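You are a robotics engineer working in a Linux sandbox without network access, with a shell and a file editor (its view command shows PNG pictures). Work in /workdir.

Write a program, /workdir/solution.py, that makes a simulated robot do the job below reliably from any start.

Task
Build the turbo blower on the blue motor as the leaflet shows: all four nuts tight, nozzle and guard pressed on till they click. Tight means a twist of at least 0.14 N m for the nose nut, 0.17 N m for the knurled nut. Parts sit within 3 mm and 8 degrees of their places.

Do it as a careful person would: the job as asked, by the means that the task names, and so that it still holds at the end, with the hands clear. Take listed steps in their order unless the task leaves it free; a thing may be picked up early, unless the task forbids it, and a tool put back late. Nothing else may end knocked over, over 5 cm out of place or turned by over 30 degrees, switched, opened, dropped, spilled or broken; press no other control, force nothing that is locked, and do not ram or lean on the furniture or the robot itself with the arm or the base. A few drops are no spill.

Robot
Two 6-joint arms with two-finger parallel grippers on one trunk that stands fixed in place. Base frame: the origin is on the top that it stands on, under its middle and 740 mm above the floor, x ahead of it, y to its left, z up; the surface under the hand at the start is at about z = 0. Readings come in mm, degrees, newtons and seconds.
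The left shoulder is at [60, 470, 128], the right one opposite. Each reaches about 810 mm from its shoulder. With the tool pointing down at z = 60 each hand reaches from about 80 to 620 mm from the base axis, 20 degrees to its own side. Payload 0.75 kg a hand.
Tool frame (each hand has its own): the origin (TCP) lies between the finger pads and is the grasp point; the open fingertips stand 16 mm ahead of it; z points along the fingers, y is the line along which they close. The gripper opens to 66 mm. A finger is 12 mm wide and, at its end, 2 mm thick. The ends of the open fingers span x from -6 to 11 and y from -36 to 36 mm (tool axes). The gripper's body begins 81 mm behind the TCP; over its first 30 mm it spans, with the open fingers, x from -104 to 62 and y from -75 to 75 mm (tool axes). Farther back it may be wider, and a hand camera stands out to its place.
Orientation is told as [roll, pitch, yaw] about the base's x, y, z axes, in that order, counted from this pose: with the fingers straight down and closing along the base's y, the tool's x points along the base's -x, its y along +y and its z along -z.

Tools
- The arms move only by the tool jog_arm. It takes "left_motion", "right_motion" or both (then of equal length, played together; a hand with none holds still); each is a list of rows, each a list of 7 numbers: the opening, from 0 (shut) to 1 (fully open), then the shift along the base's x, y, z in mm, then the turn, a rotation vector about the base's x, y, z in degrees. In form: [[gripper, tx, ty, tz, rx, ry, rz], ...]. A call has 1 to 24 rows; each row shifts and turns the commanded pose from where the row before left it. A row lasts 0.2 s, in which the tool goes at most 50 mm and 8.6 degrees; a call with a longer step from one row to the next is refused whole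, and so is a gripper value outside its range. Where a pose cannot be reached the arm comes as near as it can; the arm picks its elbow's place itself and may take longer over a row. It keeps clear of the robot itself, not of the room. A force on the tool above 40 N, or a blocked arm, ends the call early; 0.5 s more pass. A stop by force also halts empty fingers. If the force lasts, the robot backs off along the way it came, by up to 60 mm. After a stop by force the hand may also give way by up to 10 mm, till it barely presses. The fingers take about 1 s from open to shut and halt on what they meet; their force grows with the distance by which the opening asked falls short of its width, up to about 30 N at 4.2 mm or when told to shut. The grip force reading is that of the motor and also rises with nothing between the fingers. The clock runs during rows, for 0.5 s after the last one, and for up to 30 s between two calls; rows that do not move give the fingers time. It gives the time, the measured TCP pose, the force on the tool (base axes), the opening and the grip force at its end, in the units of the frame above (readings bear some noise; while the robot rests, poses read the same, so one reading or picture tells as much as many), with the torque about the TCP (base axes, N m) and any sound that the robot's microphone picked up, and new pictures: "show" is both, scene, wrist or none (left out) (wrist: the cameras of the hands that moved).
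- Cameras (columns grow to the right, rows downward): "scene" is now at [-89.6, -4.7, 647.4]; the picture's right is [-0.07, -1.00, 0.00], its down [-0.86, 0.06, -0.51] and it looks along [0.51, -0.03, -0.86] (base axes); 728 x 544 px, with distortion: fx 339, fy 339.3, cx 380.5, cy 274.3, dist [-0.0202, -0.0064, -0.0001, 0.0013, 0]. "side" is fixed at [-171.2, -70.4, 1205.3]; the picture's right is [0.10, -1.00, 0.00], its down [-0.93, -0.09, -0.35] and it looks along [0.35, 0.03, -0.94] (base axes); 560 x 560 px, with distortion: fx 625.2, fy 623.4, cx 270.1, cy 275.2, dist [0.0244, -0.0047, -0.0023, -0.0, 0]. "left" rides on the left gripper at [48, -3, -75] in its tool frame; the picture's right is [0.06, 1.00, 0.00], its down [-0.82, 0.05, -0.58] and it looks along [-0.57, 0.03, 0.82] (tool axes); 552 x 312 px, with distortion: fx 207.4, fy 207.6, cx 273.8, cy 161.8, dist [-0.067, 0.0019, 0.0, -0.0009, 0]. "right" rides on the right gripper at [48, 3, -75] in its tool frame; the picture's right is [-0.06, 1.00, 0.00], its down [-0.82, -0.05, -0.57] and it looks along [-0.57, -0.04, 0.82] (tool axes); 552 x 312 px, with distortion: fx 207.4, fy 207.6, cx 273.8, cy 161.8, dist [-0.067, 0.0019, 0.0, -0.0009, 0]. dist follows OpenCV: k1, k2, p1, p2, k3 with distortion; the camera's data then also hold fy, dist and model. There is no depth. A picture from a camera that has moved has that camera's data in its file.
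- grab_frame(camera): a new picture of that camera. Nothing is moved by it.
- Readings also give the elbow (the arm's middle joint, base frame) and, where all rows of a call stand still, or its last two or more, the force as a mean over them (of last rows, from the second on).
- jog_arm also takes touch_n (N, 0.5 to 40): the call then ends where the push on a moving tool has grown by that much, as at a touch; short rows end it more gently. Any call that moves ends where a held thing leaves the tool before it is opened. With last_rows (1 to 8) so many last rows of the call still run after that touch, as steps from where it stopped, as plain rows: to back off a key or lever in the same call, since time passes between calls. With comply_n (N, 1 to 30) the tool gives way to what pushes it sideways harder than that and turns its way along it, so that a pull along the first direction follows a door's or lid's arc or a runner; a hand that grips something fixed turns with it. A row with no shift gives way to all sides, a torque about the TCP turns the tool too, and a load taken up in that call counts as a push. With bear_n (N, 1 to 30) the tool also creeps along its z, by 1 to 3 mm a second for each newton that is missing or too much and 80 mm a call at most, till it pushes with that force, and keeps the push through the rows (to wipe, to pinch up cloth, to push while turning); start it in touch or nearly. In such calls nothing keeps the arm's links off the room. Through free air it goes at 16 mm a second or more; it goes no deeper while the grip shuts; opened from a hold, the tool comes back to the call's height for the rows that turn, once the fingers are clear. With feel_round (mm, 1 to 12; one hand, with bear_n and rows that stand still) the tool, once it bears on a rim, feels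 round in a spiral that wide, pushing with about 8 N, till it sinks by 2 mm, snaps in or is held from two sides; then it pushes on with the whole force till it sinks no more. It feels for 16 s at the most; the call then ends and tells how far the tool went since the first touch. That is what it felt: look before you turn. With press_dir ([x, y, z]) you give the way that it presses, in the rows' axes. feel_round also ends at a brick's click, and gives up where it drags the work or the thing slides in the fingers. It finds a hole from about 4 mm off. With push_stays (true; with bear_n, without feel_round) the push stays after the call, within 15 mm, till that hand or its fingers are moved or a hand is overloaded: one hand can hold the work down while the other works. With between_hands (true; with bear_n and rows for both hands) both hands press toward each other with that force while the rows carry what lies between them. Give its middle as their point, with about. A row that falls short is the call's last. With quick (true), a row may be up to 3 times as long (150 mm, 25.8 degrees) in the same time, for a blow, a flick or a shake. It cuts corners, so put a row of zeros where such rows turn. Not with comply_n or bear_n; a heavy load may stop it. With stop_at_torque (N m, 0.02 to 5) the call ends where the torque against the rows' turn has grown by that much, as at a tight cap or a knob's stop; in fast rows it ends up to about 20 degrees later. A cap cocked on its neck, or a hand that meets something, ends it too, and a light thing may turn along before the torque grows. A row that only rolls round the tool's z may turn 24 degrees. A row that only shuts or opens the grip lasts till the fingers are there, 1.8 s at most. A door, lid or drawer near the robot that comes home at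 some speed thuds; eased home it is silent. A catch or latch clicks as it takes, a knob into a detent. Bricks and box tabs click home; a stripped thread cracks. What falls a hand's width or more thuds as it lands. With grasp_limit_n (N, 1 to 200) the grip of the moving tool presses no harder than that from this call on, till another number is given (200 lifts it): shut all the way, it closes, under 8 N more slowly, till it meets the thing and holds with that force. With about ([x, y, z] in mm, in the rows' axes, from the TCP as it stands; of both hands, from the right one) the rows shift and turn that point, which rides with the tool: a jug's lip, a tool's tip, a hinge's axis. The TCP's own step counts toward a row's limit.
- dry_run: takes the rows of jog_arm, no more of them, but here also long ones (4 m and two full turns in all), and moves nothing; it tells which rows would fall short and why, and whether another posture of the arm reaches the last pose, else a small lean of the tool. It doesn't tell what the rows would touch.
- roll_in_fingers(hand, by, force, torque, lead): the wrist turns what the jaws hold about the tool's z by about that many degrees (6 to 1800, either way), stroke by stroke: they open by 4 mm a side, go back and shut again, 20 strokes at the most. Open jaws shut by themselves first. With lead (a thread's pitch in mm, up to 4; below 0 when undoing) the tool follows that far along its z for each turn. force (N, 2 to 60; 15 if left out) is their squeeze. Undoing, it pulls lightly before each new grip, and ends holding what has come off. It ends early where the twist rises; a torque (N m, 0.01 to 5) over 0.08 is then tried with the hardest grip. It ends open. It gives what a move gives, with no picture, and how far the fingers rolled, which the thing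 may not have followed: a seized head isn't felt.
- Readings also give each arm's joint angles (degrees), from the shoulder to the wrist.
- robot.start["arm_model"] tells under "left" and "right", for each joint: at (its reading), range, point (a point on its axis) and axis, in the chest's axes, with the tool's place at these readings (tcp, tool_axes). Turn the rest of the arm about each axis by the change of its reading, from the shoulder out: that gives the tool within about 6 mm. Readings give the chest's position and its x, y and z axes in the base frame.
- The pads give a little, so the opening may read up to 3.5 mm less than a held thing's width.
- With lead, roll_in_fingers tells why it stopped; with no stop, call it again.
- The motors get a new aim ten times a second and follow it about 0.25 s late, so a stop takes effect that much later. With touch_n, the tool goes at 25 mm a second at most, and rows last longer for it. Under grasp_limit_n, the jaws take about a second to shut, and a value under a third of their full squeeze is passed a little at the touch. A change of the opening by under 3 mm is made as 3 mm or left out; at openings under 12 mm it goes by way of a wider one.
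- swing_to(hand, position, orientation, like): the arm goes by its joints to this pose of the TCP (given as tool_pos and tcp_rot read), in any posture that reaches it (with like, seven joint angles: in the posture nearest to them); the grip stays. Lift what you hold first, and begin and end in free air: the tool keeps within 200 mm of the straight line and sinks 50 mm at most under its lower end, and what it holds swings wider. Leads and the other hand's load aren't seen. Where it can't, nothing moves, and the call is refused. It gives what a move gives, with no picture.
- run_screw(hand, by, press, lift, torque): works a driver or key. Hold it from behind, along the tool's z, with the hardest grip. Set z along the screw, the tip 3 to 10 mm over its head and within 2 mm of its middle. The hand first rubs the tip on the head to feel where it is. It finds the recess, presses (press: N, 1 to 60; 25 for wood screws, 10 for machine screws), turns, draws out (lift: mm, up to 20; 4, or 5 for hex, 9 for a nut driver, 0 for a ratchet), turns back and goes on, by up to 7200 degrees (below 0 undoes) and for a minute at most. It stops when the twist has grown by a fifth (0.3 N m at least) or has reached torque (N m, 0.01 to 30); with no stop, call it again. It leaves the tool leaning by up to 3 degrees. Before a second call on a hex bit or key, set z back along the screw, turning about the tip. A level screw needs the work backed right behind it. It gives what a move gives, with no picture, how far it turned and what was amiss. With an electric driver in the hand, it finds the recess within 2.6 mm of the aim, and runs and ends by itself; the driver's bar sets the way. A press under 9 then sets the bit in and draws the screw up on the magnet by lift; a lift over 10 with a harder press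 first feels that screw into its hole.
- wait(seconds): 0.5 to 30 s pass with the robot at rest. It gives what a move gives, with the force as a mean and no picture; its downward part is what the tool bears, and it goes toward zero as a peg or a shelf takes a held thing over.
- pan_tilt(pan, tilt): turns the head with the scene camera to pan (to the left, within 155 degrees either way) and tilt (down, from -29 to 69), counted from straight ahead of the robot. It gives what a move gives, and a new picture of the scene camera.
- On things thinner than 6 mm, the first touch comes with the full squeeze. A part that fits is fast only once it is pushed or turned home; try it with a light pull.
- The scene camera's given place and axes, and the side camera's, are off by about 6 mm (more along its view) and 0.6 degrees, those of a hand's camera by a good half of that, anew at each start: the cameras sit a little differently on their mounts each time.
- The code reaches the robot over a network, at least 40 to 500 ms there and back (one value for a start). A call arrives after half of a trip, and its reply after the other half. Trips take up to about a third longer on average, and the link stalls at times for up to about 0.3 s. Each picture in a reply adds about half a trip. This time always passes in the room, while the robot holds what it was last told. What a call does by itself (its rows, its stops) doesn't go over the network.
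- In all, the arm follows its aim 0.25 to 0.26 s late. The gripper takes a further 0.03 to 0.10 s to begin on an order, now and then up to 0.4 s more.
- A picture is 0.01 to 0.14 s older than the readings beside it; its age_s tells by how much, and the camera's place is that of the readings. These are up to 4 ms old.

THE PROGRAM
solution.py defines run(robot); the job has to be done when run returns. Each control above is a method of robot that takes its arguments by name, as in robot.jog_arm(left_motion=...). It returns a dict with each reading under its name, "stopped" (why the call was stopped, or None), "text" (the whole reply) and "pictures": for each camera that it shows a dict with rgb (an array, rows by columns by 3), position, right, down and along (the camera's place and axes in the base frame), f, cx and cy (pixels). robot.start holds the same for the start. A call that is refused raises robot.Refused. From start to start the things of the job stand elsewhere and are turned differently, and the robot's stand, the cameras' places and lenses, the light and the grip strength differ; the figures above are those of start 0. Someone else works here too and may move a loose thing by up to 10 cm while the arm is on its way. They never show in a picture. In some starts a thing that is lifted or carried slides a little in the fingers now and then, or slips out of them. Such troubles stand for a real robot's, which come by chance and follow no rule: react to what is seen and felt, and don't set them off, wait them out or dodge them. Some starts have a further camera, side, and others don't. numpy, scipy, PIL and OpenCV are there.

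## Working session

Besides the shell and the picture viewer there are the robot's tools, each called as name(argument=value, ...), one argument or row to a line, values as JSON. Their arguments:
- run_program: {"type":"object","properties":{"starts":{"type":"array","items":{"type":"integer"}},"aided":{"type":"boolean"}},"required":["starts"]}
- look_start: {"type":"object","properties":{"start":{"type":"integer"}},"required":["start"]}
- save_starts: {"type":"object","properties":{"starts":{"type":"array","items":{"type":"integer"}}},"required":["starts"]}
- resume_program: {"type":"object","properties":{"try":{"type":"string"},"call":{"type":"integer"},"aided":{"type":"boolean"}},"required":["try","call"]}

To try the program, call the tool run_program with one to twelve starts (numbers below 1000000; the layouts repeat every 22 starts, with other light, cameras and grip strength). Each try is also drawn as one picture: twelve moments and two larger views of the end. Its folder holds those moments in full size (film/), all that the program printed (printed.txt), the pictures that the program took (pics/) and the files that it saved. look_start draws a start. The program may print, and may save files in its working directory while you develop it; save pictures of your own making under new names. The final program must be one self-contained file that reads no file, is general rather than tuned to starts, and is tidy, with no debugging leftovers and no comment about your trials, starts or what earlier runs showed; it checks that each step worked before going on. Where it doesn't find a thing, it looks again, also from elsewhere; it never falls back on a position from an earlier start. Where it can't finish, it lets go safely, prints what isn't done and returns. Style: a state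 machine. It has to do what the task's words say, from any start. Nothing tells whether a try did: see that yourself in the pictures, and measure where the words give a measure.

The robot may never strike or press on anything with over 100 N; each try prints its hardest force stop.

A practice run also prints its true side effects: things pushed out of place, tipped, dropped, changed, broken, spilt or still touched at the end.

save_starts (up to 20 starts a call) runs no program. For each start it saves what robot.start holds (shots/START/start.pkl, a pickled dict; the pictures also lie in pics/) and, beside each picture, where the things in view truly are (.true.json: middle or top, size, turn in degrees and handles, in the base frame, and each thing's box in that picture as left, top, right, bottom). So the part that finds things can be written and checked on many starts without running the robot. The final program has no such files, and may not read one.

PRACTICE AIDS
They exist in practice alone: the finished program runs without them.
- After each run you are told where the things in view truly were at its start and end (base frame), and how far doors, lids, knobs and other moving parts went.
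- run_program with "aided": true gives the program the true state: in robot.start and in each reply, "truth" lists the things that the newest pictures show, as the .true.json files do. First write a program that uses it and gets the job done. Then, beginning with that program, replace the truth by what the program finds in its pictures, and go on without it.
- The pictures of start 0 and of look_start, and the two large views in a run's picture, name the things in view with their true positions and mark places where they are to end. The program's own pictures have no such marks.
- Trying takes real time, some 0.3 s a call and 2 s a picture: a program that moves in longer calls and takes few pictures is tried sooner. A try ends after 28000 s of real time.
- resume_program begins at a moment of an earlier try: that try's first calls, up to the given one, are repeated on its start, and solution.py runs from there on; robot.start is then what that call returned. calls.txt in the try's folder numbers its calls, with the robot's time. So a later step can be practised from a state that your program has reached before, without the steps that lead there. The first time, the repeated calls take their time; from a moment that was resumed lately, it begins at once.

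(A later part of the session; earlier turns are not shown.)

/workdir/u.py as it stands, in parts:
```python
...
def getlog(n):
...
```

```bash
cd /workdir && cat src/j_find.py build.py devlog.py devexp.py devtail.py tr.py ck.py 2>/dev/null
```

```text
# ---------------------------------------------------------------- finding the loose parts by their paint and outline

LIKENESS = {  # for a part of each paint, how much a pixel of each paint speaks for it
    Paint.SILVER: (-0.7, -0.12, 1, 0.6, -0.5, -0.3, -0.2, -0.5),
    Paint.BLACK: (-0.8, -0.12, 0.1, 1, -0.5, -0.5, -0.5, -0.5),
    Paint.RED: (-1, -0.12, -0.2, -0.2, 1, 0.3, -0.5, -0.5),
    Paint.ORANGE: (-1, -0.12, -0.2, 0.1, 0.3, 1, 0.3, -0.5),
    Paint.BRASS: (-1, -0.12, 0.5, 0.3, -0.5, 0.1, 1, 0.5),
    Paint.YELLOW: (-0.3, -0.12, -0.3, 0, -0.5, 0.2, 0.7, 1)}
GREYS = (Paint.SILVER, Paint.BLACK)
BORDER = 5


def silhouette(view, kind, frame):
    """How much of each pixel a part covers, in a piece of the picture with a border; and that piece's first pixel."""
    mirrors_the_bench = kind is SLEEVE and frame[2, 2] > 0.9
    outlines = [view.pixels(carry(frame, hull)) for hull in ([drum(7.6, 14, 14.6)] if mirrors_the_bench else kind.hulls)]
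    corner = np.floor(np.concatenate(outlines).min(0)).astype(int) - BORDER
    size = np.ceil(np.concatenate(outlines).max(0)).astype(int) - corner + BORDER + 1
    fine = np.zeros(3 * size[::-1], np.float32)
    for outline in outlines:
        cv2.fillConvexPoly(fine, cv2.convexHull(np.rint(3 * (outline - corner) + 1).astype(np.int32)), 1)
    return cv2.resize(fine, tuple(size), interpolation=cv2.INTER_AREA), corner


def window(paint, corner, shape):
    """A piece of a picture's paints; what lies outside the picture is hidden."""
    return cv2.warpAffine(paint, np.array([[1.0, 0, -corner[0]], [0, 1, -corner[1]]]), tuple(map(int, shape[::-1])),
                          flags=cv2.INTER_NEAREST, borderValue=int(Paint.HIDDEN))


def best_cover(view, paint, kind, frame, reach):
    """Shift a part by up to so many pixels till it best covers its own paint: the score and the pose."""
    mask, corner = silhouette(view, kind, frame)
    evidence = np.float32(LIKENESS[kind.paint])[window(paint, corner - reach, np.add(mask.shape, 2 * reach))]
    sums = cv2.matchTemplate(evidence, mask, cv2.TM_CCORR)
    offset = np.argwhere(sums >= sums.max() - 0.01)
    offset = offset[len(offset) // 2][::-1] - reach
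    middle = carry(frame, kind.middle)
    return sums.max(), shift(*view.on_level(view.pixels(middle) + offset, middle[2])[0] - middle) @ frame


def covers(view, paint, kind, rest, pixel, reach, level):
    """A part that rests in one way near a pixel, at all its turns: scores and poses, the best first."""
    spot = view.on_level(pixel, level + carry(kind.resting(rest), kind.middle)[2])[0]
    yaws = range(0, 360, 360 if kind.round and rest is UPRIGHT else 15)
    odds = 1 if rest is UPRIGHT or kind is NOSE_NUT else 0.95 if kind is VANE else 0.7
    guesses = [best_cover(view, paint, kind, shift(z=level) @ kind.resting(rz(yaw) @ rest, *spot[:2]), reach) for yaw in yaws]
    guesses = [best_cover(view, paint, kind, frame, 4) for _, frame in sorted(guesses, key=lambda guess: -guess[0])[:6]]
    return sorted([(odds * score, frame) for score, frame in guesses], key=lambda guess: -guess[0])


def best_part(view, paint, kinds, blob, level):
    """The part that best explains a blob of pixels."""
    centre, half = blob.mean(0), np.ptp(blob, axis=0).max() / 2
    best, most = None, 0
    for kind, rest in [(kind, rest) for kind in kinds for rest in kind.rests]:
        size = kind.radius * view.scale(view.on_level(centre, level + kind.height / 2)[0])
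        if 0.06 * size ** 2 < len(blob) < 25 * size ** 2 and size < 260:
            reach = int(np.clip(half - size, 0, 90) + 0.8 * size + 2)
            score, frame = covers(view, paint, kind, rest, centre, reach, level)[0]
            if score > most:
                best, most = Thing(kind, frame, level), score
    return best


class Looks:
    """What a picture has of a thing: the share of it in sight, how well its paint fills that, the share of bare bench
    in it and around it, and the contrast there."""

    def __init__(self, view, paint, thing):
        mask, corner = silhouette(view, thing.kind, thing.pose)
        piece = window(paint, corner, mask.shape)
        near, far = (cv2.dilate(mask, np.ones((2 * by + 1,) * 2)) > 0.5 * mask.max() for by in (1, BORDER - 1))
        seen = mask * (piece != Paint.HIDDEN)
        self.shown = seen.sum() / mask.sum()
        self.fill = (np.take(LIKENESS[thing.kind.paint], piece) * seen).sum() / (seen.sum() + 1e-6)
        self.bare = mask[piece == Paint.BENCH].sum() / mask.sum()
        self.apart = np.mean(piece[far & ~near] == Paint.BENCH)
        light = window(view.colour[..., 1], corner, mask.shape)[near & (piece != Paint.HIDDEN)]
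        self.contrast = np.ptp(np.log(np.percentile(light, (4, 96)) + 0.03)) if light.size else 0.0
        if thing.kind.paint in GREYS:
            self.credible = self.shown > 0.55 and self.apart > 0.55 and self.fill > 0.35 and self.contrast > 0.4
            self.credible &= np.mean(piece[mask > 0.5] >= Paint.RED) < 0.15
        else:
            self.credible = self.shown > 0.25 and self.apart > 0.2 and self.fill > 0.55


def sight_parts(view, paint, level=0.0):
    """The parts that rest on a level, from a picture's paints in which all that is not loose is hidden."""
    paint, blobs, things = paint.copy(), [], []
    for own in LIKENESS:
        count, labels, stats, centres = cv2.connectedComponentsWithStats((paint == own).astype(np.uint8))
        scales = view.scale(view.on_level(centres, level + 10))
        blobs += [(area, own, np.argwhere(labels == i)[:, ::-1]) for i, area in enumerate(stats[:, 4] / scales ** 2)
                  if i and stats[i, 4] > 5 and 35 < area < 40000 and scales[i] > 0.3]
    for _, own, blob in sorted(blobs, key=lambda entry: (entry[1] in GREYS and entry[0] < 900, -entry[0])):
        kinds = [kind for kind in KINDS if LIKENESS[kind.paint][own] >= 0.5 or {own, kind.paint} == set(GREYS)]
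        least = max(5, 0.15 * len(blob))
        while len(blob := blob[paint[blob[:, 1], blob[:, 0]] == own]) > least:
            thing = best_part(view, paint, kinds, blob, level)
            looks = thing and Looks(view, paint, thing)
            if not thing or not looks.credible:
                break
            thing.clarity = view.scale(thing.middle) * looks.shown ** 2
            things.append(thing)
            paint[view.cover(thing.hulls, 2, onto=0 * view.covered) > 0] = Paint.HIDDEN
    return things


def find_white(view, paint, length, depth, open_behind):
    """A white strip that lies roughly along y with the bench around it, or with none behind it: a score and its pose."""
    step, rim = 2.5, 16
    places = np.stack(np.meshgrid(np.arange(150, 720, step), np.arange(-400, 700, step), 6.0, indexing="ij"), -1)[:, :, 0]
    laid = cv2.remap(paint, view.pixels(places).astype(np.float32), None, cv2.INTER_NEAREST, borderValue=int(Paint.HIDDEN))
    rows, columns = int(0.3 * length / step), int((length / 2 + 2 * rim) / step)
    evidence = np.pad(np.float32((-1, 0, 1, 0, 0, 0, 0, 0))[laid], [(rows, rows), (columns, columns)])
    local = step * np.moveaxis(np.mgrid[-rows:rows + 1, -columns:columns + 1], 0, -1)
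    finds = []
    for yaw in np.arange(-24.0, 25):
        x, y = np.moveaxis(local @ rz(yaw)[:2, :2], -1, 0)
        inside = (np.abs(x) < depth / 2) & (np.abs(y) < length / 2)
        near = (x > -depth / 2 - rim) & (x < depth / 2 + rim * (not open_behind)) & (np.abs(y) < length / 2 + rim)
        sums = cv2.matchTemplate(evidence, np.float32(2 * inside - 1) * near, cv2.TM_CCORR) / near.sum()
        finds.append((sums.max(), pose(rz(yaw), places[np.unravel_index(sums.argmax(), sums.shape)] * (1, 1, 0))))
    return max(finds, key=lambda find: find[0])


def doubt_of(thing):
    """How many mm off a thing's place may be."""
    return 7 + min(3 / (thing.clarity + 1e-6), 12) + 0.1 * thing.kind.radius


def bench_paints(room, view):
    """A picture's paints with all hidden that cannot be a loose part on the bench."""
    paint = paints(view.colour)
    rows, columns = paint.shape
    x, y, _ = view.on_level(np.mgrid[2:columns:4, 2:rows:4].T.reshape(-1, 2), 15).T
    beyond = ((x < -72) | (x > 680) | (np.abs(y) > 640)).reshape(len(range(2, rows, 4)), -1)
    hidden = cv2.resize(beyond.astype(np.uint8), (columns, rows), interpolation=cv2.INTER_NEAREST) | view.covered
    hidden = view.cover(room.screens(), 2, onto=hidden)
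    behind = view.cover(room.fixtures(), 2, onto=hidden)
    paint[(hidden > 0) | ((behind > 0) & (paint < Paint.RED))] = Paint.HIDDEN
    return paint


def plate_paints(room, view):
    """The same for the motor's plate, whose grey counts as the ground."""
    paint = paints(view.colour)
    paint[paint < Paint.RED] = Paint.BENCH
    over = view.cover([carry(room.motor, drum(PLATE_RADIUS - 2, 0, 12))], 0, onto=0 * view.covered)
    paint[(over == 0) | (view.cover([hull for thing in room.built for hull in thing.hulls], 4) > 0)] = Paint.HIDDEN
    return paint


def level_paints(room, view, level):
    return plate_paints(room, view) if level else bench_paints(room, view)


def furnish(room, view):
    """Find the leaflet and the rack in a picture from the head."""
    paint = paints(view.colour)
    paint[view.cover(ROBOT_HULLS + [carry(room.motor, hull) for hull in MOTOR_HULLS + SPIKE_HULLS], 1) > 0] = Paint.HIDDEN
    leaflet_score, strip = find_white(view, paint, 420, 30, True)
    room.leaflet = strip @ shift(-12)
    paint[view.cover([carry(room.leaflet, LEAFLET_HULL)], 2) > 0] = Paint.HIDDEN
    rack_score, room.rack = find_white(view, paint, 250, 50, False)
    return min(leaflet_score, rack_score) > 0.55


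def renew(view, paint, old, new):
    """Take over a new sighting of a known part, but keep the way it lies unless the picture speaks against that."""
    score, frame = best_cover(view, paint, old.kind, old.pose, int((doubt_of(old) + doubt_of(new)) * view.scale(old.middle)))
    same = new.kind is old.kind and score > 0.97 * best_cover(view, paint, new.kind, new.pose, 1)[0]
    old.kind, old.pose, old.clarity = new.kind, frame if same else new.pose, new.clarity


def vanished(view, paint, thing):
    scale = view.scale(thing.middle)
    if not (0.35 < scale < 4 and view.shows(view.pixels(thing.middle))):
        return False
    ghost = Thing(thing.kind, best_cover(view, paint, thing.kind, thing.pose, int(doubt_of(thing) * scale))[1])
    return Looks(view, paint, ghost).bare > (0.35 if thing.kind is CASING else 0.8)


def take_stock(room, view, level=0.0):
    """Bring the list of the loose parts on a level up to date from a picture; return its paints."""
    paint = level_paints(room, view, level)
    unmatched, fresh = [thing for thing in room.loose if thing.level == level], []
    for new in sorted(sight_parts(view, paint, level), key=lambda thing: -thing.kind.radius):
        alike = [old for old in unmatched if old.kind.paint is new.kind.paint and abs(old.kind.radius - new.kind.radius) < 3]
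        old = min(alike, key=lambda old: norm(old.middle - new.middle), default=None)
        if old and norm(old.middle - new.middle) < max(doubt_of(old) + doubt_of(new), 1.4 * new.kind.radius):
            unmatched.remove(old)
            if new.clarity > 0.8 * old.clarity or norm(old.middle - new.middle) > doubt_of(new):
                renew(view, paint, old, new)
        elif new.clarity > 0.05:
            fresh.append(new)
    room.loose = [thing for thing in room.loose if thing not in unmatched or not vanished(view, paint, thing)]
    for new in fresh:
        larger = [hull for old in room.loose if old.kind.radius > new.kind.radius + 3 and
                  (LIKENESS[old.kind.paint][new.kind.paint] >= 0.5 or {old.kind.paint, new.kind.paint} <= set(GREYS))
                  for hull in old.hulls]
        twin = any(old.kind.paint is new.kind.paint and norm(old.middle - new.middle) < 14 for old in room.loose)
        if not twin and view.shows(view.pixels(new.middle), view.cover(larger, int(8 * view.scale(new.middle)), 0 * view.covered)):
            room.loose.append(new)
    return paint


def lookout(arms, room, points, worths, reaches, without=None):
    """The arm and the tool's pose from which a hand's camera sees the most of these points, by their worth."""
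    points = points[np.random.default_rng(0).choice(len(points), 100, p=worths / worths.sum())]
    solids, choices = room.solids(without), [Choice()]
    for arm in arms:
        tools = looking_at(arm, room.solids(), np.tile(points, (20, 1)), reaches, 1.5, 28)[:160]
        if len(tools):
            cameras, lens = tools @ arm.mount, arm.first_view
            local = placed(np.linalg.inv(cameras), points)
            seen = lens.shows(lens.lens(local)) & (local[..., 2] > 40) & (norm(local) < 1.3 * reaches[1])
            seen = seen * np.clip(sight_gaps(solids, points, cameras[:, None, :3, 3]) / 6, 0, 1)
            costs = arm.strain(tools) / 20 + (tilt_of(tools) / 200) ** 2 - seen.mean(1)
            choices.append(Choice(costs.min(), arm, tools[costs.argmin()]))
    if min(choices).arm is None:
        raise Blocked("no hand can look there")
    return min(choices)
import sys,glob,json,os
# usage: build.py final | build.py [k=v ...]
src='\n\n'.join(open(f).read().strip('\n')+'\n' for f in sorted(glob.glob('/workdir/src/*.py')))
if sys.argv[1:]==['final']: open('/workdir/solution.py','w').write(src); sys.exit()
cfg={}
for a in sys.argv[1:]:
    k,v=a.split('=',1); cfg[k]=int(v) if v.lstrip('-').isdigit() else v
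if 'from' in cfg:
    from u import rundir
    n,call=cfg['from'].split(':'); d=rundir(n); f=sorted(glob.glob(d+'/ck_%04d_*.pkl'%int(call)),key=os.path.getmtime)[0 if cfg.get('first',1) else -1]; cfg['ckpt']=f; cfg['call']=int(call); print(f)
parts=[src]+[open('/workdir/'+f).read() for f in('devlog.py','devtruth.py')]+['CFG=%r\n'%cfg,open('/workdir/'+cfg.get('exp','devexp')+'.py').read(),open('/workdir/devtail.py').read()]
open('/workdir/solution.py','w').write('\n'.join(parts)); compile('\n'.join(parts),'solution.py','exec')
import pickle as _pk, os as _os, time as _tm, glob as _gl
class Logged:
    def __init__(s,robot):
        s._r=robot; s.Refused=robot.Refused; s._f=open('log.pkl','wb'); s._seen=set(); s.n=0
        s.truth=[]; s.start=robot.start; s._put('start',{},robot.start,0)
    def _put(s,name,kw,r,dt):
        new=sorted(set(_gl.glob('pics/*.png'))-s._seen); s._seen|=set(new)
        if r.get('pictures'): s.truth=r.get('truth',[])
        d=dict(r); P={}
        for c,p in (r.get('pictures') or {}).items():
            f=[x for x in new if x.endswith('_'+c+'.png')]
            P[c]={k:v for k,v in p.items() if k!='rgb'}; P[c]['file']=f[-1] if f else None; p['file']=P[c]['file']
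        d['pictures']=P
        _pk.dump(dict(n=s.n,name=name,kw=kw,r=d,dt=dt),s._f); s._f.flush()
    def note(s,tag,**kw):
        _pk.dump(dict(n=s.n,name='note',tag=tag,kw=kw),s._f); s._f.flush()
    def __getattr__(s,name):
        def call(**kw):
            t=_tm.time(); r=getattr(s._r,name)(**kw); s.n+=1; s._put(name,kw,r,_tm.time()-t); return r
        return call
class Dev(Builder):
    def stop(s): return len(s.steps)<=CFG.get('until',-1) or s.state.name in CFG.get('stop','').split(',')
import pickle, traceback, io, os, time
np.set_printoptions(precision=1,suppress=True,linewidth=200)
_G=globals()
def _named():
    d={}
    for k,v in list(_G.items()):
        if isinstance(v,type) and v.__module__==_G.get('__name__') or isinstance(v,Kind): d[id(v)]=('g',k)
    for i,s in enumerate(STEPS):
        d.setdefault(id(s),('s',i))
        for j,x in enumerate(s.seats): d.setdefault(id(x),('seat',(i,j)))
    for s in State: d[id(s)]=('e',s.name)
    return d
class _P(pickle.Pickler):
    def persistent_id(s,o):
        if o is s.robot: return ('r',0)
        if isinstance(o,np.ndarray) and o.ndim==3 and o.size>1e5: return ('none',0)
        return s.names.get(id(o))
class _U(pickle.Unpickler):
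    def persistent_load(s,p):
        return {'g':lambda:_G[p[1]],'s':lambda:STEPS[p[1]],'seat':lambda:STEPS[p[1][0]].seats[p[1][1]],'e':lambda:State[p[1]],'r':lambda:s.robot,'none':lambda:None}[p[0]]()
def dump_state(b,f):
    import gzip
    with gzip.open(f,'wb',1) as h: p=_P(h); p.robot=b.robot; p.names=_named(); p.dump({k:v for k,v in b.__dict__.items() if not callable(v) or k=='robot'})
def load_state(b,f):
    import gzip
    with gzip.open(f,'rb') as h: u=_U(h); u.robot=b.robot; b.__dict__.update(u.load())
LOG=None
_view_init=View.__init__
def _vi(s,p): _view_init(s,p); s.pic={k:v for k,v in p.items() if k!='rgb'}
View.__init__=_vi
def _true(kind,at,gate=60):
    T=[x for x in LOG.truth if TRUE_NAMES.get(x['name']) is kind and norm(np.array(x['centre'][:2])-at[:2])<gate]
    if not T: return ''
    x=min(T,key=lambda x:norm(np.array(x['centre'])-at)); return 'TRUE c%s z%s yaw %.0f tilt %.0f'%(np.array(x['centre']),np.array(x['foot_top_z']),x['yaw'],x['tilt'])
_depth=[0]
def _logged_fit(name):
    f=_G[name]
    def g(view,*a,**k):
        _depth[0]+=1
        try: r=f(view,*a,**k)
        finally: _depth[0]-=1
        if _depth[0] or not LOG: return r
        if name=='examine': kind,fit=r; ref=a[1].pose
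        else: kind,fit=a[0],r; ref=view.tool@a[1] if name=='in_hand' else a[1]
        LOG.note('fit',fn=name,kind=kind.name,pic=view.pic,cam=view.pose,tool=getattr(view,'tool',None),pose=fit.pose,share=fit.share,count=fit.count,ref=ref,covered=np.packbits(view.covered),truth=LOG.truth,both=[(x.pose,x.share) for x in getattr(fit,'both',())])
        both=getattr(fit,'both',None); mid=carry(fit.pose,kind.middle)
        print('   %s %s share %.2f n %d seen %.2f'%(name,kind.name,fit.share,fit.count,fit.seen),untwist(inv(ref)@fit.pose),'near %.2f far %.2f %s'%(both[0].share,both[1].share,untwist(inv(ref)@both[1].pose)) if both else '','at',mid,_true(kind,mid))
        return r
    _G[name]=g
for _n in ('sharpen','in_hand','examine','on_motor'): _logged_fit(_n)
_stock=take_stock
def take_stock(room,view,level=0.0):
    before=list(room.loose); r=_stock(room,view,level); sh=lambda t:'%s%s%s'%(t.kind.name.split()[-1],'' if t.upright else '~',t.middle[:2].round().astype(int))
    d=['+'+sh(t) for t in room.loose if t not in before]+['-'+sh(t) for t in before if t not in room.loose]
    if d: print('   stock',view.pic.get('file'),*d)
    return r
_send=Arm.send
def _s(arm,rows,look=False,**o):
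    try: return _send(arm,rows,look,**o)
    finally:
        b=BUILDER; extra=''
        if b.hold is not None and b.arm is arm and b.choice is not None and b.state.name not in('GRASP',): extra='rel %s'%untwist(inv(b.choice.part)@arm.tool@b.hold)
        elif b.state.name=='GRASP': extra='rel %s'%untwist(inv(b.choice.tool)@arm.tool)
        elif b.state.name=='PRESS': extra='tips %s tilt %.0f'%(carry(inv(b.choice.part)@arm.tool,(3.5,0,16)),tilt_of(arm.tool))
        elif b.state.name=='TIGHTEN': extra='tips %s tw %.2f rolled %.0f'%(carry(inv(b.choice.part)@arm.tool,(1,0,14)),arm.twist,arm.rolled)
        else: extra='at %s'%arm.tool[:3,3].round()
        r=arm.reply
        print('     #%d %s rows %d w %.1f gf %.0f F %s %s %s %s'%(LOG.n,arm.side[0],len(rows),arm.width,r[arm.side+'_grip_force'],np.round(r[arm.side+'_contact_force']),extra,o or '',(r['stopped'] or '').replace('; the commanded pose is now the measured one','')[:150]),r.get('heard') or '',r.get('the %s tool went since the first touch'%arm.side,''))
Arm.send=_s
def run(robot):
    global LOG,BUILDER
    import sys
    out=sys.stdout; sys.stdout=open('trace.txt','w',buffering=1)
    LOG=robot=Logged(robot); b=BUILDER=Dev.__new__(Dev); troubles=[]
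    if CFG.get('ckpt'):
        b.robot=robot; load_state(b,CFG['ckpt']); robot.n=CFG['call']
        for a in b.arms: a.read(robot.start)
    else: b.__init__(robot)
    try:
        while b.state is not State.DONE:
            dump_state(b,'ck_%04d_%s.pkl'%(robot.n,b.state.name))
            print('#%d %s %s left %d cpu %.0f'%(robot.n,b.state.name,b.step.kind.name if b.steps else '',len(b.steps),time.process_time()))
            if b.stop(): break
            n=b.setbacks; b.state=b.one() if hasattr(b,'one') else b.advance()
            if b.setbacks>n: print('!!',b.trouble); troubles.append('#%d %s'%(robot.n,b.trouble[:40]))
    except Exception:
        traceback.print_exc(file=sys.stdout); traceback.print_exc(limit=-2,file=out)
    sys.stdout=out; print('end',b.state.name,'left',len(b.steps),'built',len(b.room.built),'calls',robot.n,troubles[:5],len(troubles))
import sys,re
from u import rundir
# tr.py run [states whose calls are shown] [from] [to]
show=sys.argv[2].split(',') if len(sys.argv)>2 else []; lo=int(sys.argv[3]) if len(sys.argv)>3 else 0; hi=int(sys.argv[4]) if len(sys.argv)>4 else 1e9
st='';n=0
for l in open(rundir(sys.argv[1])+'/trace.txt'):
    l=l.rstrip()
    m=re.match(r'\s*#(\d+)',l)
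    if m: n=int(m.group(1))
    if l.startswith('#'): st=l.split()[1]
    if not lo<=n<=hi: continue
    if l.startswith('#') and not(st in show or 'all' in show or st in('APPROACH','SEARCH','RECOVER')): continue
    if l.startswith('     #') and not(st in show or 'all' in show): continue
    print(re.sub(r' +',' ',l).replace('[ ','[').replace(' ]',']'))
from dv import *
import dv,pickle,gzip,glob,os
np.set_printoptions(precision=1,suppress=True,linewidth=200)
class _U(pickle.Unpickler):
    def persistent_load(s,p):
        G=vars(dv); return {'g':lambda:G[p[1]],'s':lambda:STEPS[p[1]],'seat':lambda:STEPS[p[1][0]].seats[p[1][1]],'e':lambda:State[p[1]],'r':lambda:None,'none':lambda:None}[p[0]]()
def load(run,call,state='*'):
    f=sorted(glob.glob(rundir(run)+'/ck_%04d_%s.pkl'%(call,state)),key=os.path.getmtime)[0]
    b=Builder.__new__(Builder); b.__dict__.update(_U(gzip.open(f,'rb')).load()); return b
```

```bash
cd /workdir && cat showfit.py fits.py pics.py; ls runs | tail -15; ls runs/033_start2 | head -50
```

```text
from fits import *
# showfit.py runs filter [from to] [scale]: whole pictures with the fit
ims=[]; k_=float(sys.argv[5]) if len(sys.argv)>5 else 1
for n in sys.argv[1].split(','):
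  for k in notes(n):
    if not all(w in k['fn']+k['kind'] for w in sys.argv[2].split(',')): continue
    if len(sys.argv)>3 and not int(sys.argv[3])<=k['n']<=int(sys.argv[4]): continue
    im=overlay(k['v'],[(KN[k['kind']].shape,k['pose'])],2,10,[0,0,999,999]); im=cv2.resize(im,None,fx=k_/2,fy=k_/2,interpolation=cv2.INTER_AREA)
    cv2.putText(im,'%s %d %s %.2f'%(n,k['n'],k['fn'],k['share']),(0,14),0,.5,(255,255,255)); ims.append(im)
save('a',grid(ims[:12],max(1,int(1700//ims[0].shape[1]))))
from dv import *
import sys
KN={k.name:k for k in KINDS}
def notes(n,tag='fit'):
    d=rundir(n); out=[]
    for e in getlog(n):
        if e.get('tag')==tag:
            k=dict(e['kw']); k['n']=e['n']; p=dict(k['pic'])
            if not p.get('file'): continue
            p['file']=d+'/'+p['file']; v=mkview(p); v.pose=k['cam']; v.tool=k['tool']; v.covered=np.unpackbits(k['covered'])[:v.covered.size].reshape(v.covered.shape); k['v']=v; out.append(k)
    return out
if __name__=='__main__':
    ims=[]
    for n in sys.argv[1].split(','):
      for k in notes(n):
        if len(sys.argv)>2 and not all(w in k['fn']+k['kind'] for w in sys.argv[2].split(',')): continue
        if len(sys.argv)>3 and not int(sys.argv[3])<=k['n']<=int(sys.argv[4]): continue
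        im=fitsize(overlay(k['v'],[(KN[k['kind']].shape,k['pose'])],5,10),330,330); cv2.putText(im,'%d %.2f'%(k['n'],k['share']),(0,14),0,.5,(255,255,255)); ims.append(im)
    save('a',grid(ims[:20],5))
from dv import *
import sys
# pics.py run n1,n2,.. [scale] [x0,y0,x1,y1]
ns=[int(x) for x in sys.argv[2].split(',')]; k=float(sys.argv[3]) if len(sys.argv)>3 else 1.5; b=[int(x) for x in sys.argv[4].split(',')] if len(sys.argv)>4 else [0,0,9999,9999]
ims=[]
for e in getlog(sys.argv[1]):
    if 'r' in e and e['n'] in ns:
        for p in e['r']['pictures'].values():
            if p['file']: im=up(rgb(p)[b[1]:b[3],b[0]:b[2]],k); cv2.putText(im,str(e['n']),(0,14),0,.5,(255,255,255)); ims.append(im)
save('a',grid(ims,max(1,min(len(ims),int(1700//ims[0].shape[1])))))
030_start2
031_start2
032_start2
033_start0
033_start1
033_start10
033_start11
033_start12
033_start2
033_start4
033_start5
033_start6
033_start7
033_start8
033_start9
calls.txt
ck_0000_SURVEY.pkl
ck_0005_CALIBRATE.pkl
ck_0035_NEXT.pkl
ck_0036_APPROACH.pkl
ck_0037_GRASP.pkl
ck_0042_CARRY.pkl
ck_0043_INSERT.pkl
ck_0048_RELEASE.pkl
ck_0050_CHECK.pkl
ck_0051_PRESS.pkl
ck_0061_RELEASE.pkl
ck_0062_CHECK.pkl
ck_0063_NEXT.pkl
ck_0064_APPROACH.pkl
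ck_0065_GRASP.pkl
ck_0071_CARRY.pkl
ck_0072_INSERT.pkl
ck_0077_RELEASE.pkl
ck_0079_CHECK.pkl
ck_0080_NEXT.pkl
ck_0081_APPROACH.pkl
ck_0082_GRASP.pkl
ck_0088_CARRY.pkl
ck_0089_SLOT.pkl
ck_0098_RELEASE.pkl
ck_0100_CHECK.pkl
ck_0101_NEXT.pkl
ck_0102_APPROACH.pkl
ck_0104_GRASP.pkl
ck_0110_CARRY.pkl
ck_0112_SLOT.pkl
ck_0121_RELEASE.pkl
ck_0123_CHECK.pkl
ck_0124_NEXT.pkl
ck_0125_APPROACH.pkl
ck_0127_GRASP.pkl
ck_0133_CARRY.pkl
ck_0135_SLOT.pkl
ck_0144_RELEASE.pkl
ck_0146_CHECK.pkl
ck_0147_NEXT.pkl
ck_0148_APPROACH.pkl
ck_0149_GRASP.pkl
ck_0156_CARRY.pkl
ck_0157_SLOT.pkl
ck_0168_RELEASE.pkl
ck_0170_CHECK.pkl
ck_0171_NEXT.pkl
ck_0172_APPROACH.pkl
```

```bash
cd /workdir && grep -h "on_motor impeller" runs/033_start*/trace.txt | cut -c1-220 | head -24; python showfit.py 33_2,33_4,33_6 on_motor,impeller
```

```text
   on_motor impeller share 0.23 n 29 seen 0.83 [ 0.3  0.6 -0.2 -0.5  0.2  0. ] near 0.23 far 0.22 [ 0.   0.3 -1.1 -0.8  0.1 -0. ] at [318.  -48.  107.8] TRUE c[320. -50. 108.] z[ 86. 131.] yaw -112 tilt 0
   on_motor impeller share 0.27 n 38 seen 1.00 [-0.2  0.5 -0.4 -0.5  0.2  0. ] near 0.27 far 0.30 [-0.6  0.1 -2.1 -0.8 -0.8 -0. ] at [318.1 -48.6 107.6] TRUE c[320. -50. 108.] z[ 86. 131.] yaw -112 tilt 0
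   on_motor impeller share 0.15 n 23 seen 1.00 [ 0.3  0.  -0.  -0.   0.2  0. ] near 0.15 far 0.19 [-0.  -0.2 -4.9  0.4 -0.1  0. ] at [318.8 -48.  108. ] TRUE c[320. -50. 108.] z[ 86. 131.] yaw -112 tilt 0
   on_motor impeller share 0.22 n 31 seen 0.93 [-0.6  0.2 -0.  -0.1 -0.5  0. ] near 0.22 far 0.24 [-0.3  0.2  0.4 -0.1 -1.1  0. ] at [ 314.4 -101.4  108. ] TRUE c[ 320. -100.  108.] z[ 86. 131.] yaw -37 tilt 0
   on_motor impeller share 0.17 n 26 seen 1.00 [ 0.4  0.2 -0.1 -0.2  0.4  0. ] near 0.17 far 0.20 [ 0.1 -0.  -2.9 -0.3 -0.6 -0. ] at [ 314.9 -102.7  107.9] TRUE c[ 320. -100.  108.] z[ 86. 131.] yaw -37 tilt 0
   on_motor impeller share 0.16 n 23 seen 0.99 [-0.8  0.5 -0.5 -0.7 -0.5 -0. ] near 0.16 far 0.18 [-0.3  0.  -0.7 -1.1 -0.5  0. ] at [ 314.9 -101.1  107.5] TRUE c[ 320. -100.  108.] z[ 86. 131.] yaw -37 tilt 0
   on_motor impeller share 0.22 n 31 seen 0.92 [-0.2  0.2  0.1 -0.1 -0.4  0. ] near 0.22 far 0.21 [-0.5  0.1  2.4 -0.2 -0.9  0. ] at [317.6  47.7 108.1] TRUE c[320.  50. 108.] z[ 86. 131.] yaw -18 tilt 0
   on_motor impeller share 0.23 n 32 seen 0.92 [ 0.5  0.3 -0.1 -0.3  0.5  0. ] near 0.23 far 0.23 [-0.1 -0.1 -3.1 -0.3 -0.   0. ] at [317.7  48.8 107.9] TRUE c[320.  50. 108.] z[ 86. 131.] yaw -18 tilt 0
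   on_motor impeller share 0.22 n 32 seen 1.00 [ 0.5  0.4 -0.5 -0.8  0.2 -0. ] near 0.22 far 0.23 [ 0.6 -0.3 -1.2 -1.1  0.3  0. ] at [317.5  48.7 107.5] TRUE c[320.  50. 108.] z[ 86. 131.] yaw -18 tilt 0
   on_motor impeller share 0.25 n 31 seen 0.81 [-0.1 -0.3 -0.1 -0.1  0.3  0. ] near 0.25 far 0.27 [-0.2 -0.2 -0.9 -0.   0.2  0. ] at [317.4   1.1 107.9] TRUE c[320.   0. 109.] z[ 86. 132.] yaw 120 tilt 0
   on_motor impeller share 0.29 n 44 seen 1.00 [ 0.3 -0.3  0.1  0.1  0.5  0. ] near 0.29 far 0.28 [ 0.3 -0.4  0.3  0.1  0.6 -0. ] at [317.5   0.6 108.1] TRUE c[320.   0. 109.] z[ 86. 132.] yaw 120 tilt 0
   on_motor impeller share 0.18 n 25 seen 1.00 [-0.3 -0.4 -0.2  0.1  0.4 -0. ] near 0.18 far 0.27 [-1.1 -0.6 -2.  -0.3  0.5  0. ] at [317.2   1.1 107.8] TRUE c[320.   0. 109.] z[ 86. 132.] yaw 120 tilt 0
   on_motor impeller share 0.17 n 23 seen 0.88 [ 0.1 -0.8  0.1  0.6  0.   0. ] near 0.17 far 0.26 [-0.5 -0.5  4.2  1.1 -0.8  0. ] at [272.4  50.8 108.1] TRUE c[270.  50. 108.] z[ 86. 131.] yaw -148 tilt 0
   on_motor impeller share 0.25 n 37 seen 1.00 [-0.5 -0.6 -0.1  0.3  0.5 -0. ] near 0.25 far 0.29 [-1.1 -0.4 -3.2  0.3 -0.5  0. ] at [272.1  50.4 107.9] TRUE c[270.  50. 108.] z[ 86. 131.] yaw -148 tilt 0
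   on_motor impeller share 0.18 n 24 seen 0.89 [ 0.3 -0.5  0.1  0.4  0.3 -0. ] near 0.18 far 0.21 [ 0.5 -0.2  3.4  0.4  0.9 -0. ] at [272.   51.  108.1] TRUE c[270.  50. 108.] z[ 86. 131.] yaw -148 tilt 0
   on_motor impeller share 0.27 n 33 seen 0.81 [ 0.4  0.3  0.  -0.   0.4 -0. ] near 0.27 far 0.24 [ 0.5  0.1  3.1 -0.6  0.7 -0. ] at [322.3   0.6 108. ] TRUE c[320.   0. 108.] z[ 85. 132.] yaw -85 tilt 1
   on_motor impeller share 0.19 n 28 seen 1.00 [ 0.3  0.1 -0.   0.1  0.3 -0. ] near 0.19 far 0.21 [0.1 0.1 0.4 0.3 0.6 0. ] at [322.    0.6 108. ] TRUE c[320.   0. 108.] z[ 85. 132.] yaw -85 tilt 1
   on_motor impeller share 0.19 n 27 seen 1.00 [ 0.7  0.3 -0.4  0.1  0.7 -0. ] near 0.19 far 0.19 [ 0.2  0.1 -1.3 -0.1  0.6  0. ] at [322.5   0.2 107.6] TRUE c[320.   0. 108.] z[ 85. 132.] yaw -85 tilt 1
   on_motor impeller share 0.29 n 30 seen 0.68 [ 0.1 -0.2 -0.   0.2  0.1 -0. ] near 0.29 far 0.33 [ 0.1 -0.  -4.9  0.   0.2 -0. ] at [ 270.9 -100.8  108. ] TRUE c[ 270. -100.  108.] z[ 86. 131.] yaw -132 tilt 0
   on_motor impeller share 0.23 n 32 seen 1.00 [ 0.1  0.2 -0.2  0.1  0.1  0. ] near 0.23 far 0.25 [ 0.   0.6 -0.9  0.3  0.1  0. ] at [ 271.3 -100.7  107.8] TRUE c[ 270. -100.  108.] z[ 86. 131.] yaw -132 tilt 0
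   on_motor impeller share 0.21 n 31 seen 1.00 [ 0.1  0.4 -0.1 -0.1 -0.1 -0. ] near 0.21 far 0.21 [-0.   0.3 -2.1 -0.1 -1.1  0. ] at [ 271.6 -100.6  107.9] TRUE c[ 270. -100.  108.] z[ 86. 131.] yaw -132 tilt 0
   on_motor impeller share 0.19 n 26 seen 0.90 [-0.2 -0.3  0.   0.2 -0.2 -0. ] near 0.19 far 0.20 [-0.4 -0.2  2.3  0.3 -0.7 -0. ] at [322.8  96.5 108. ] TRUE c[320. 100. 108.] z[ 85. 131.] yaw 19 tilt 0
   on_motor impeller share 0.18 n 27 seen 1.00 [-0.1 -0.2 -0.   0.1  0.2  0. ] near 0.18 far 0.21 [-0.3 -0.2 -2.3  0.2 -0.8 -0. ] at [322.7  96.7 108. ] TRUE c[320. 100. 108.] z[ 85. 131.] yaw 19 tilt 0
   on_motor impeller share 0.23 n 32 seen 1.00 [ 0.  -0.  -0.3 -0.5 -0.4 -0. ] near 0.23 far 0.23 [ 0.2 -0.5 -0.5 -1.  -0.6 -0. ] at [322.3  96.6 107.7] TRUE c[320. 100. 108.] z[ 85. 131.] yaw 19 tilt 0
```

View /workdir/v/a.png

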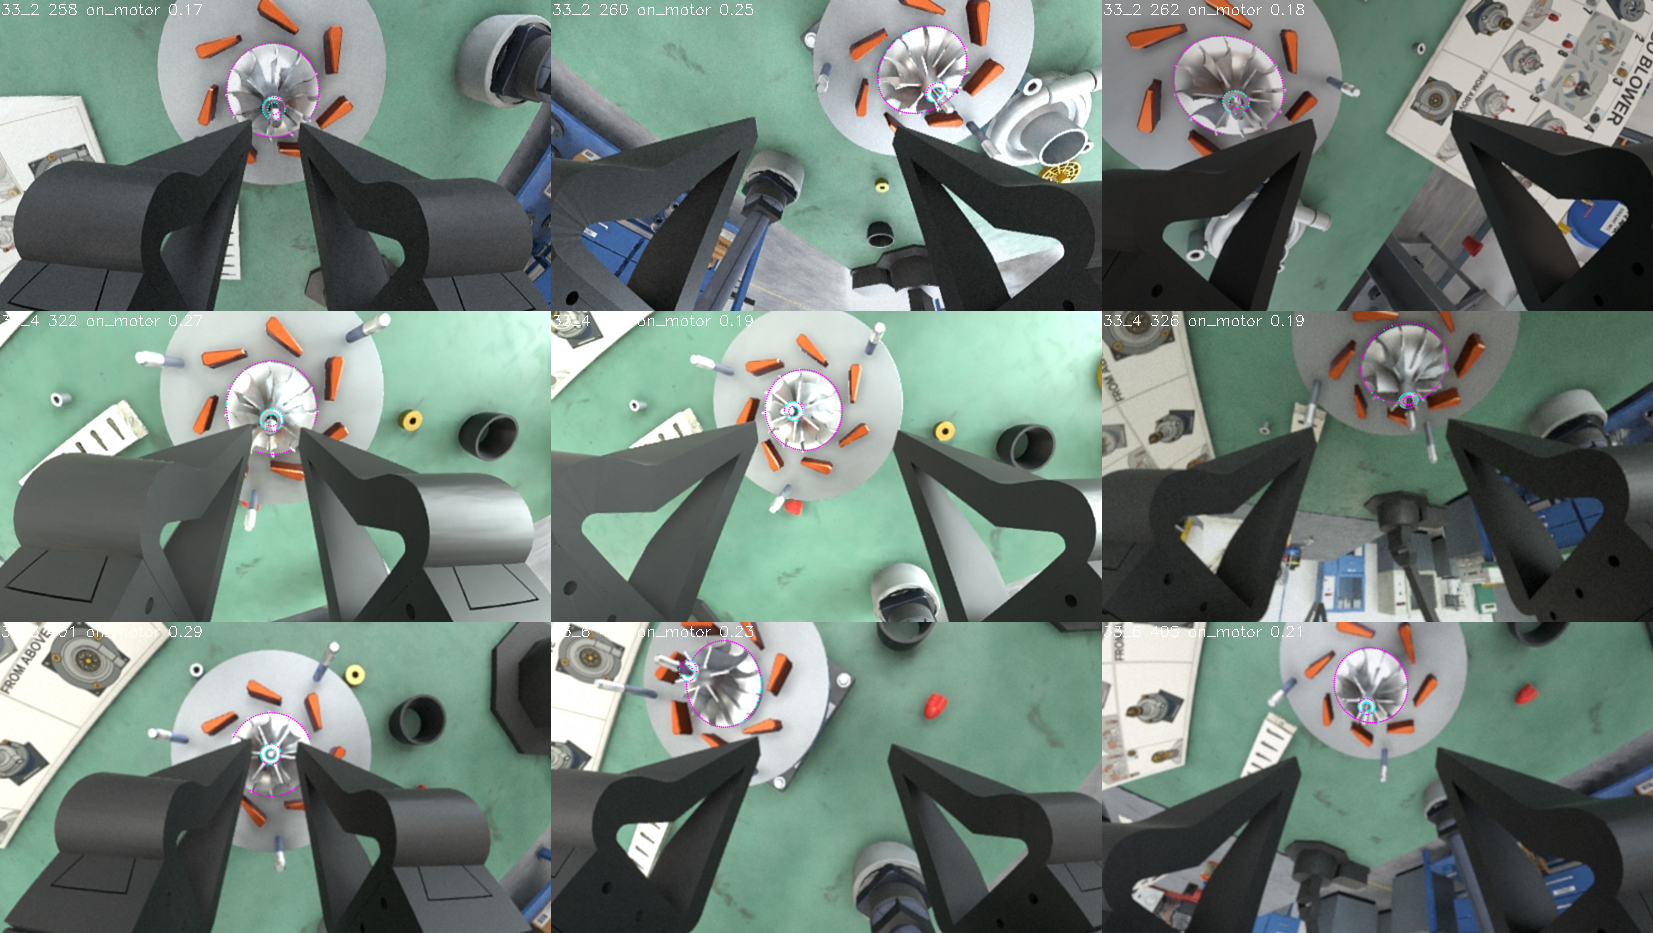

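```bash
cd /workdir && cat vs2.py | head -40; cat u.py | head -40; python - <<'E'
from dv import *
np.set_printoptions(precision=1,suppress=True,linewidth=200)
for s in (0,1,2,8):
    L=getlog('33_%d'%s)
    last=None
    for e in L:
        if 'r' in e and e['r'].get('truth') and sum('vane' in t['name'] for t in e['r']['truth'])>=7: last=e
    print(s,last['n'])
    mot=[t for t in last['r']['truth'] if 'motor' in t['name']]
    for t in last['r']['truth']:
        if 'vane' in t['name']: print('  ',t['centre'],t['foot_top_z'],t['yaw'],t['tilt'],t['size'])
E
```

```text
import sys,re,glob
import numpy as np
R=[]
for d in sorted(glob.glob('runs/%03d_start*'%int(sys.argv[1]))):
    L=open(d+'/trace.txt').read().split('\n')
    for i,l in enumerate(L):
        if re.match(r'#\d+ SLOT',l):
            j=i+1
            while not L[j].startswith(('#','!!')): j+=1
            C=[(int(re.search(r'rows (\d+)',x).group(1)),np.array(re.search(r'rel \[([^\]]*)\]',x).group(1).split(),float),x.split()[1]) for x in L[i+1:j] if 'rel [' in x]
            ends=[k-1 for k,c in enumerate(C) if c[0]>=12]
            if C[-1][0]<12: ends.append(len(C)-1)
            for n,k in enumerate(ends):
                ok=k==len(C)-1
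                R.append((d.split('start')[1],l.split()[0],n,ok,C[k][2],np.array([c[1][:3] for c in C[k-6:k+1]])))
R.sort(key=lambda r:r[5][1][1])
for r in R:
    a=r[5]
    if not r[3] or abs(a[1][1])>1.3 or a[6][2]>1.2: print('%2s %4s %d %s %s hover y %.1f z %.1f | dip y %.1f z %.1f | sw y %.1f z %.1f| fwd %.1f %.1f %.1f | end %.1f %.1f %.1f'%(r[0],r[1],r[2],'ok ' if r[3] else 'BAD',r[4],a[0][1],a[0][2],a[1][1],a[1][2],a[2][1],a[2][2],*a[3],*a[6]))
A=np.array([r[5] for r in R if r[3]]); print('ok mean',A.mean(0).round(1).tolist(),'std',A.std(0).round(1).tolist())
import pickle, json, numpy as np, cv2, glob, os
from PIL import Image
def load(s): return pickle.load(open(f'/workdir/shots/{s}/start.pkl','rb'))
def truth(s):
    T={}
    for f in glob.glob(f'/workdir/shots/{s}/pics/*.true.json'):
        for t in json.load(open(f))['things']:
            T[(t['name'],tuple(t['centre']))]=t
    return list(T.values())
def save(name,im): Image.fromarray(np.ascontiguousarray(im).astype(np.uint8)).save('/workdir/v/'+name+'.png')
def up(im,k): return cv2.resize(im,None,fx=k,fy=k,interpolation=cv2.INTER_CUBIC)
def grid(ims,n):
    h=max(i.shape[0] for i in ims); w=max(i.shape[1] for i in ims)
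    r=(len(ims)+n-1)//n
    G=np.zeros((h*r,w*n,3),np.uint8)
    for k,i in enumerate(ims):
        G[k//n*h:k//n*h+i.shape[0],k%n*w:k%n*w+i.shape[1]]=i
    return G
def cam_K(p): return np.array([[p['f'],0,p['cx']],[0,p['fy'],p['cy']],[0,0,1.]])
def cam_R(p): return np.array([p['right'],p['down'],p['along']],float).T
def pproj(p,X):
    X=np.atleast_2d(np.array(X,float)); Y=(X-np.array(p['position']))@cam_R(p)
    return cv2.projectPoints(Y,np.zeros(3),np.zeros(3),cam_K(p),np.array(p['dist'],float))[0][:,0]
def pback(p,uv,z=0):
    n=cv2.undistortPoints(np.array(uv,float).reshape(-1,1,2),cam_K(p),np.array(p['dist'],float))[:,0]
    d=np.c_[n,np.ones(len(n))]@cam_R(p).T; o=np.array(p['position'])
    return o+d*((z-o[2])/d[:,2])[:,None]
def topview(p,z,x0,x1,y0,y1,res):
    xs=np.arange(x1,x0,-res); ys=np.arange(y1,y0,-res)
    X,Y=np.meshgrid(xs,ys,indexing='ij')
    uv=pproj(p,np.c_[X.ravel(),Y.ravel(),np.full(X.size,z)]).reshape(*X.shape,2).astype(np.float32)
    return cv2.remap(p['rgb'],uv[...,0],uv[...,1],cv2.INTER_CUBIC)
def loadpic(f):
    p=json.load(open(f+'.json')); p['rgb']=np.array(Image.open(f+'.png').convert('RGB')); return p
def rundir(n):
    if isinstance(n,str) and '_' in n:
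        a,b=n.split('_'); return sorted(glob.glob(f'/workdir/runs/{int(a):03d}_start{b}')+glob.glob(f'/workdir/runs/{int(a):03d}_start{b}_*'))[0]
    return sorted(glob.glob(f'/workdir/runs/{int(n):03d}_*'))[0]
def getlog(n):
    d=rundir(n); L=[]
0 441
   [320.0, -102.0, 88.0] [76.0, 100.0] -30.0 0 [30.0, 9.0, 24.0]
   [297.0, -3.0, 88.0] [76.0, 100.0] 176.0 0 [30.0, 9.0, 24.0]
   [342.0, -3.0, 88.0] [76.0, 100.0] 124.0 0 [30.0, 9.0, 24.0]
   [280.0, -83.0, 90.0] [76.0, 104.0] -81.0 9 [30.0, 9.0, 24.0]
   [361.0, -82.0, 88.0] [76.0, 100.0] 21.0 0 [30.0, 9.0, 24.0]
   [269.0, -39.0, 88.0] [76.0, 100.0] -133.0 0 [30.0, 9.0, 24.0]
   [371.0, -38.0, 88.0] [76.0, 100.0] 73.0 0 [30.0, 9.0, 24.0]
1 388
   [371.0, -38.0, 88.0] [76.0, 100.0] 73.0 0 [30.0, 9.0, 24.0]
   [434.0, 5.0, 3.0] [-3.0, 10.0] 109.0 90 [30.0, 9.0, 24.0]
   [269.0, -39.0, 88.0] [76.0, 100.0] -133.0 0 [30.0, 9.0, 24.0]
   [361.0, -83.0, 88.0] [76.0, 100.0] 21.0 0 [30.0, 9.0, 24.0]
   [298.0, -4.0, 88.0] [76.0, 100.0] 176.0 0 [30.0, 9.0, 24.0]
   [342.0, -4.0, 88.0] [76.0, 100.0] 124.0 0 [30.0, 9.0, 24.0]
   [280.0, -84.0, 90.0] [76.0, 104.0] -81.0 9 [30.0, 9.0, 24.0]
2 359
   [270.0, -2.0, 88.0] [76.0, 100.0] -30.0 0 [30.0, 9.0, 24.0]
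   [220.0, 62.0, 88.0] [76.0, 100.0] -133.0 0 [30.0, 9.0, 24.0]
   [230.0, 17.0, 90.0] [76.0, 104.0] -81.0 9 [30.0, 9.0, 24.0]
   [247.0, 97.0, 88.0] [76.0, 100.0] 176.0 0 [30.0, 9.0, 24.0]
   [293.0, 96.0, 88.0] [76.0, 100.0] 124.0 0 [30.0, 9.0, 24.0]
   [311.0, 18.0, 88.0] [76.0, 100.0] 21.0 0 [30.0, 9.0, 24.0]
   [321.0, 61.0, 88.0] [76.0, 100.0] 73.0 0 [30.0, 9.0, 24.0]
8 369
   [361.0, -82.0, 88.0] [76.0, 100.0] 21.0 0 [30.0, 9.0, 24.0]
   [297.0, -3.0, 88.0] [76.0, 100.0] 176.0 0 [30.0, 9.0, 24.0]
   [320.0, -102.0, 92.0] [76.0, 108.0] -30.0 18 [30.0, 9.0, 24.0]
   [269.0, -38.0, 88.0] [76.0, 100.0] -132.0 0 [30.0, 9.0, 24.0]
   [342.0, -3.0, 88.0] [76.0, 100.0] 125.0 0 [30.0, 9.0, 24.0]
   [371.0, -38.0, 88.0] [76.0, 100.0] 73.0 0 [30.0, 9.0, 24.0]
   [279.0, -82.0, 88.0] [76.0, 100.0] -82.0 0 [30.0, 9.0, 24.0]
```

```bash
cd /workdir && python - <<'E'
from dv import *
np.set_printoptions(precision=1,suppress=True,linewidth=200)
for s,c in ((0,(280,-83)),(1,(280,-84)),(2,(230,17)),(8,(320,-102))):
    L=getlog('33_%d'%s)
    prev=None; out=[]
    for e in L:
        if 'r' in e and e['r'].get('pictures') and e['r'].get('truth'):
            for t in e['r']['truth']:
                if 'vane' in t['name'] and np.hypot(t['centre'][0]-c[0],t['centre'][1]-c[1])<14:
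                    k=(tuple(t['centre']),t['tilt'],t['yaw'])
                    if k!=prev: out.append('%d:%s'%(e['n'],k))
                    prev=k
    print(s,*out,sep='\n  ')
E
```

```text
0
  164:((280.0, -89.0, 108.0), 7, -81.0)
  175:((280.0, -83.0, 90.0), 9, -81.0)
1
  213:((280.0, -90.0, 103.0), 8, -82.0)
  225:((280.0, -84.0, 90.0), 9, -81.0)
2
  135:((228.0, 6.0, 110.0), 9, -81.0)
  147:((230.0, 17.0, 90.0), 9, -81.0)
8
  245:((329.0, -105.0, 109.0), 8, -30.0)
  259:((320.0, -102.0, 92.0), 18, -30.0)
```

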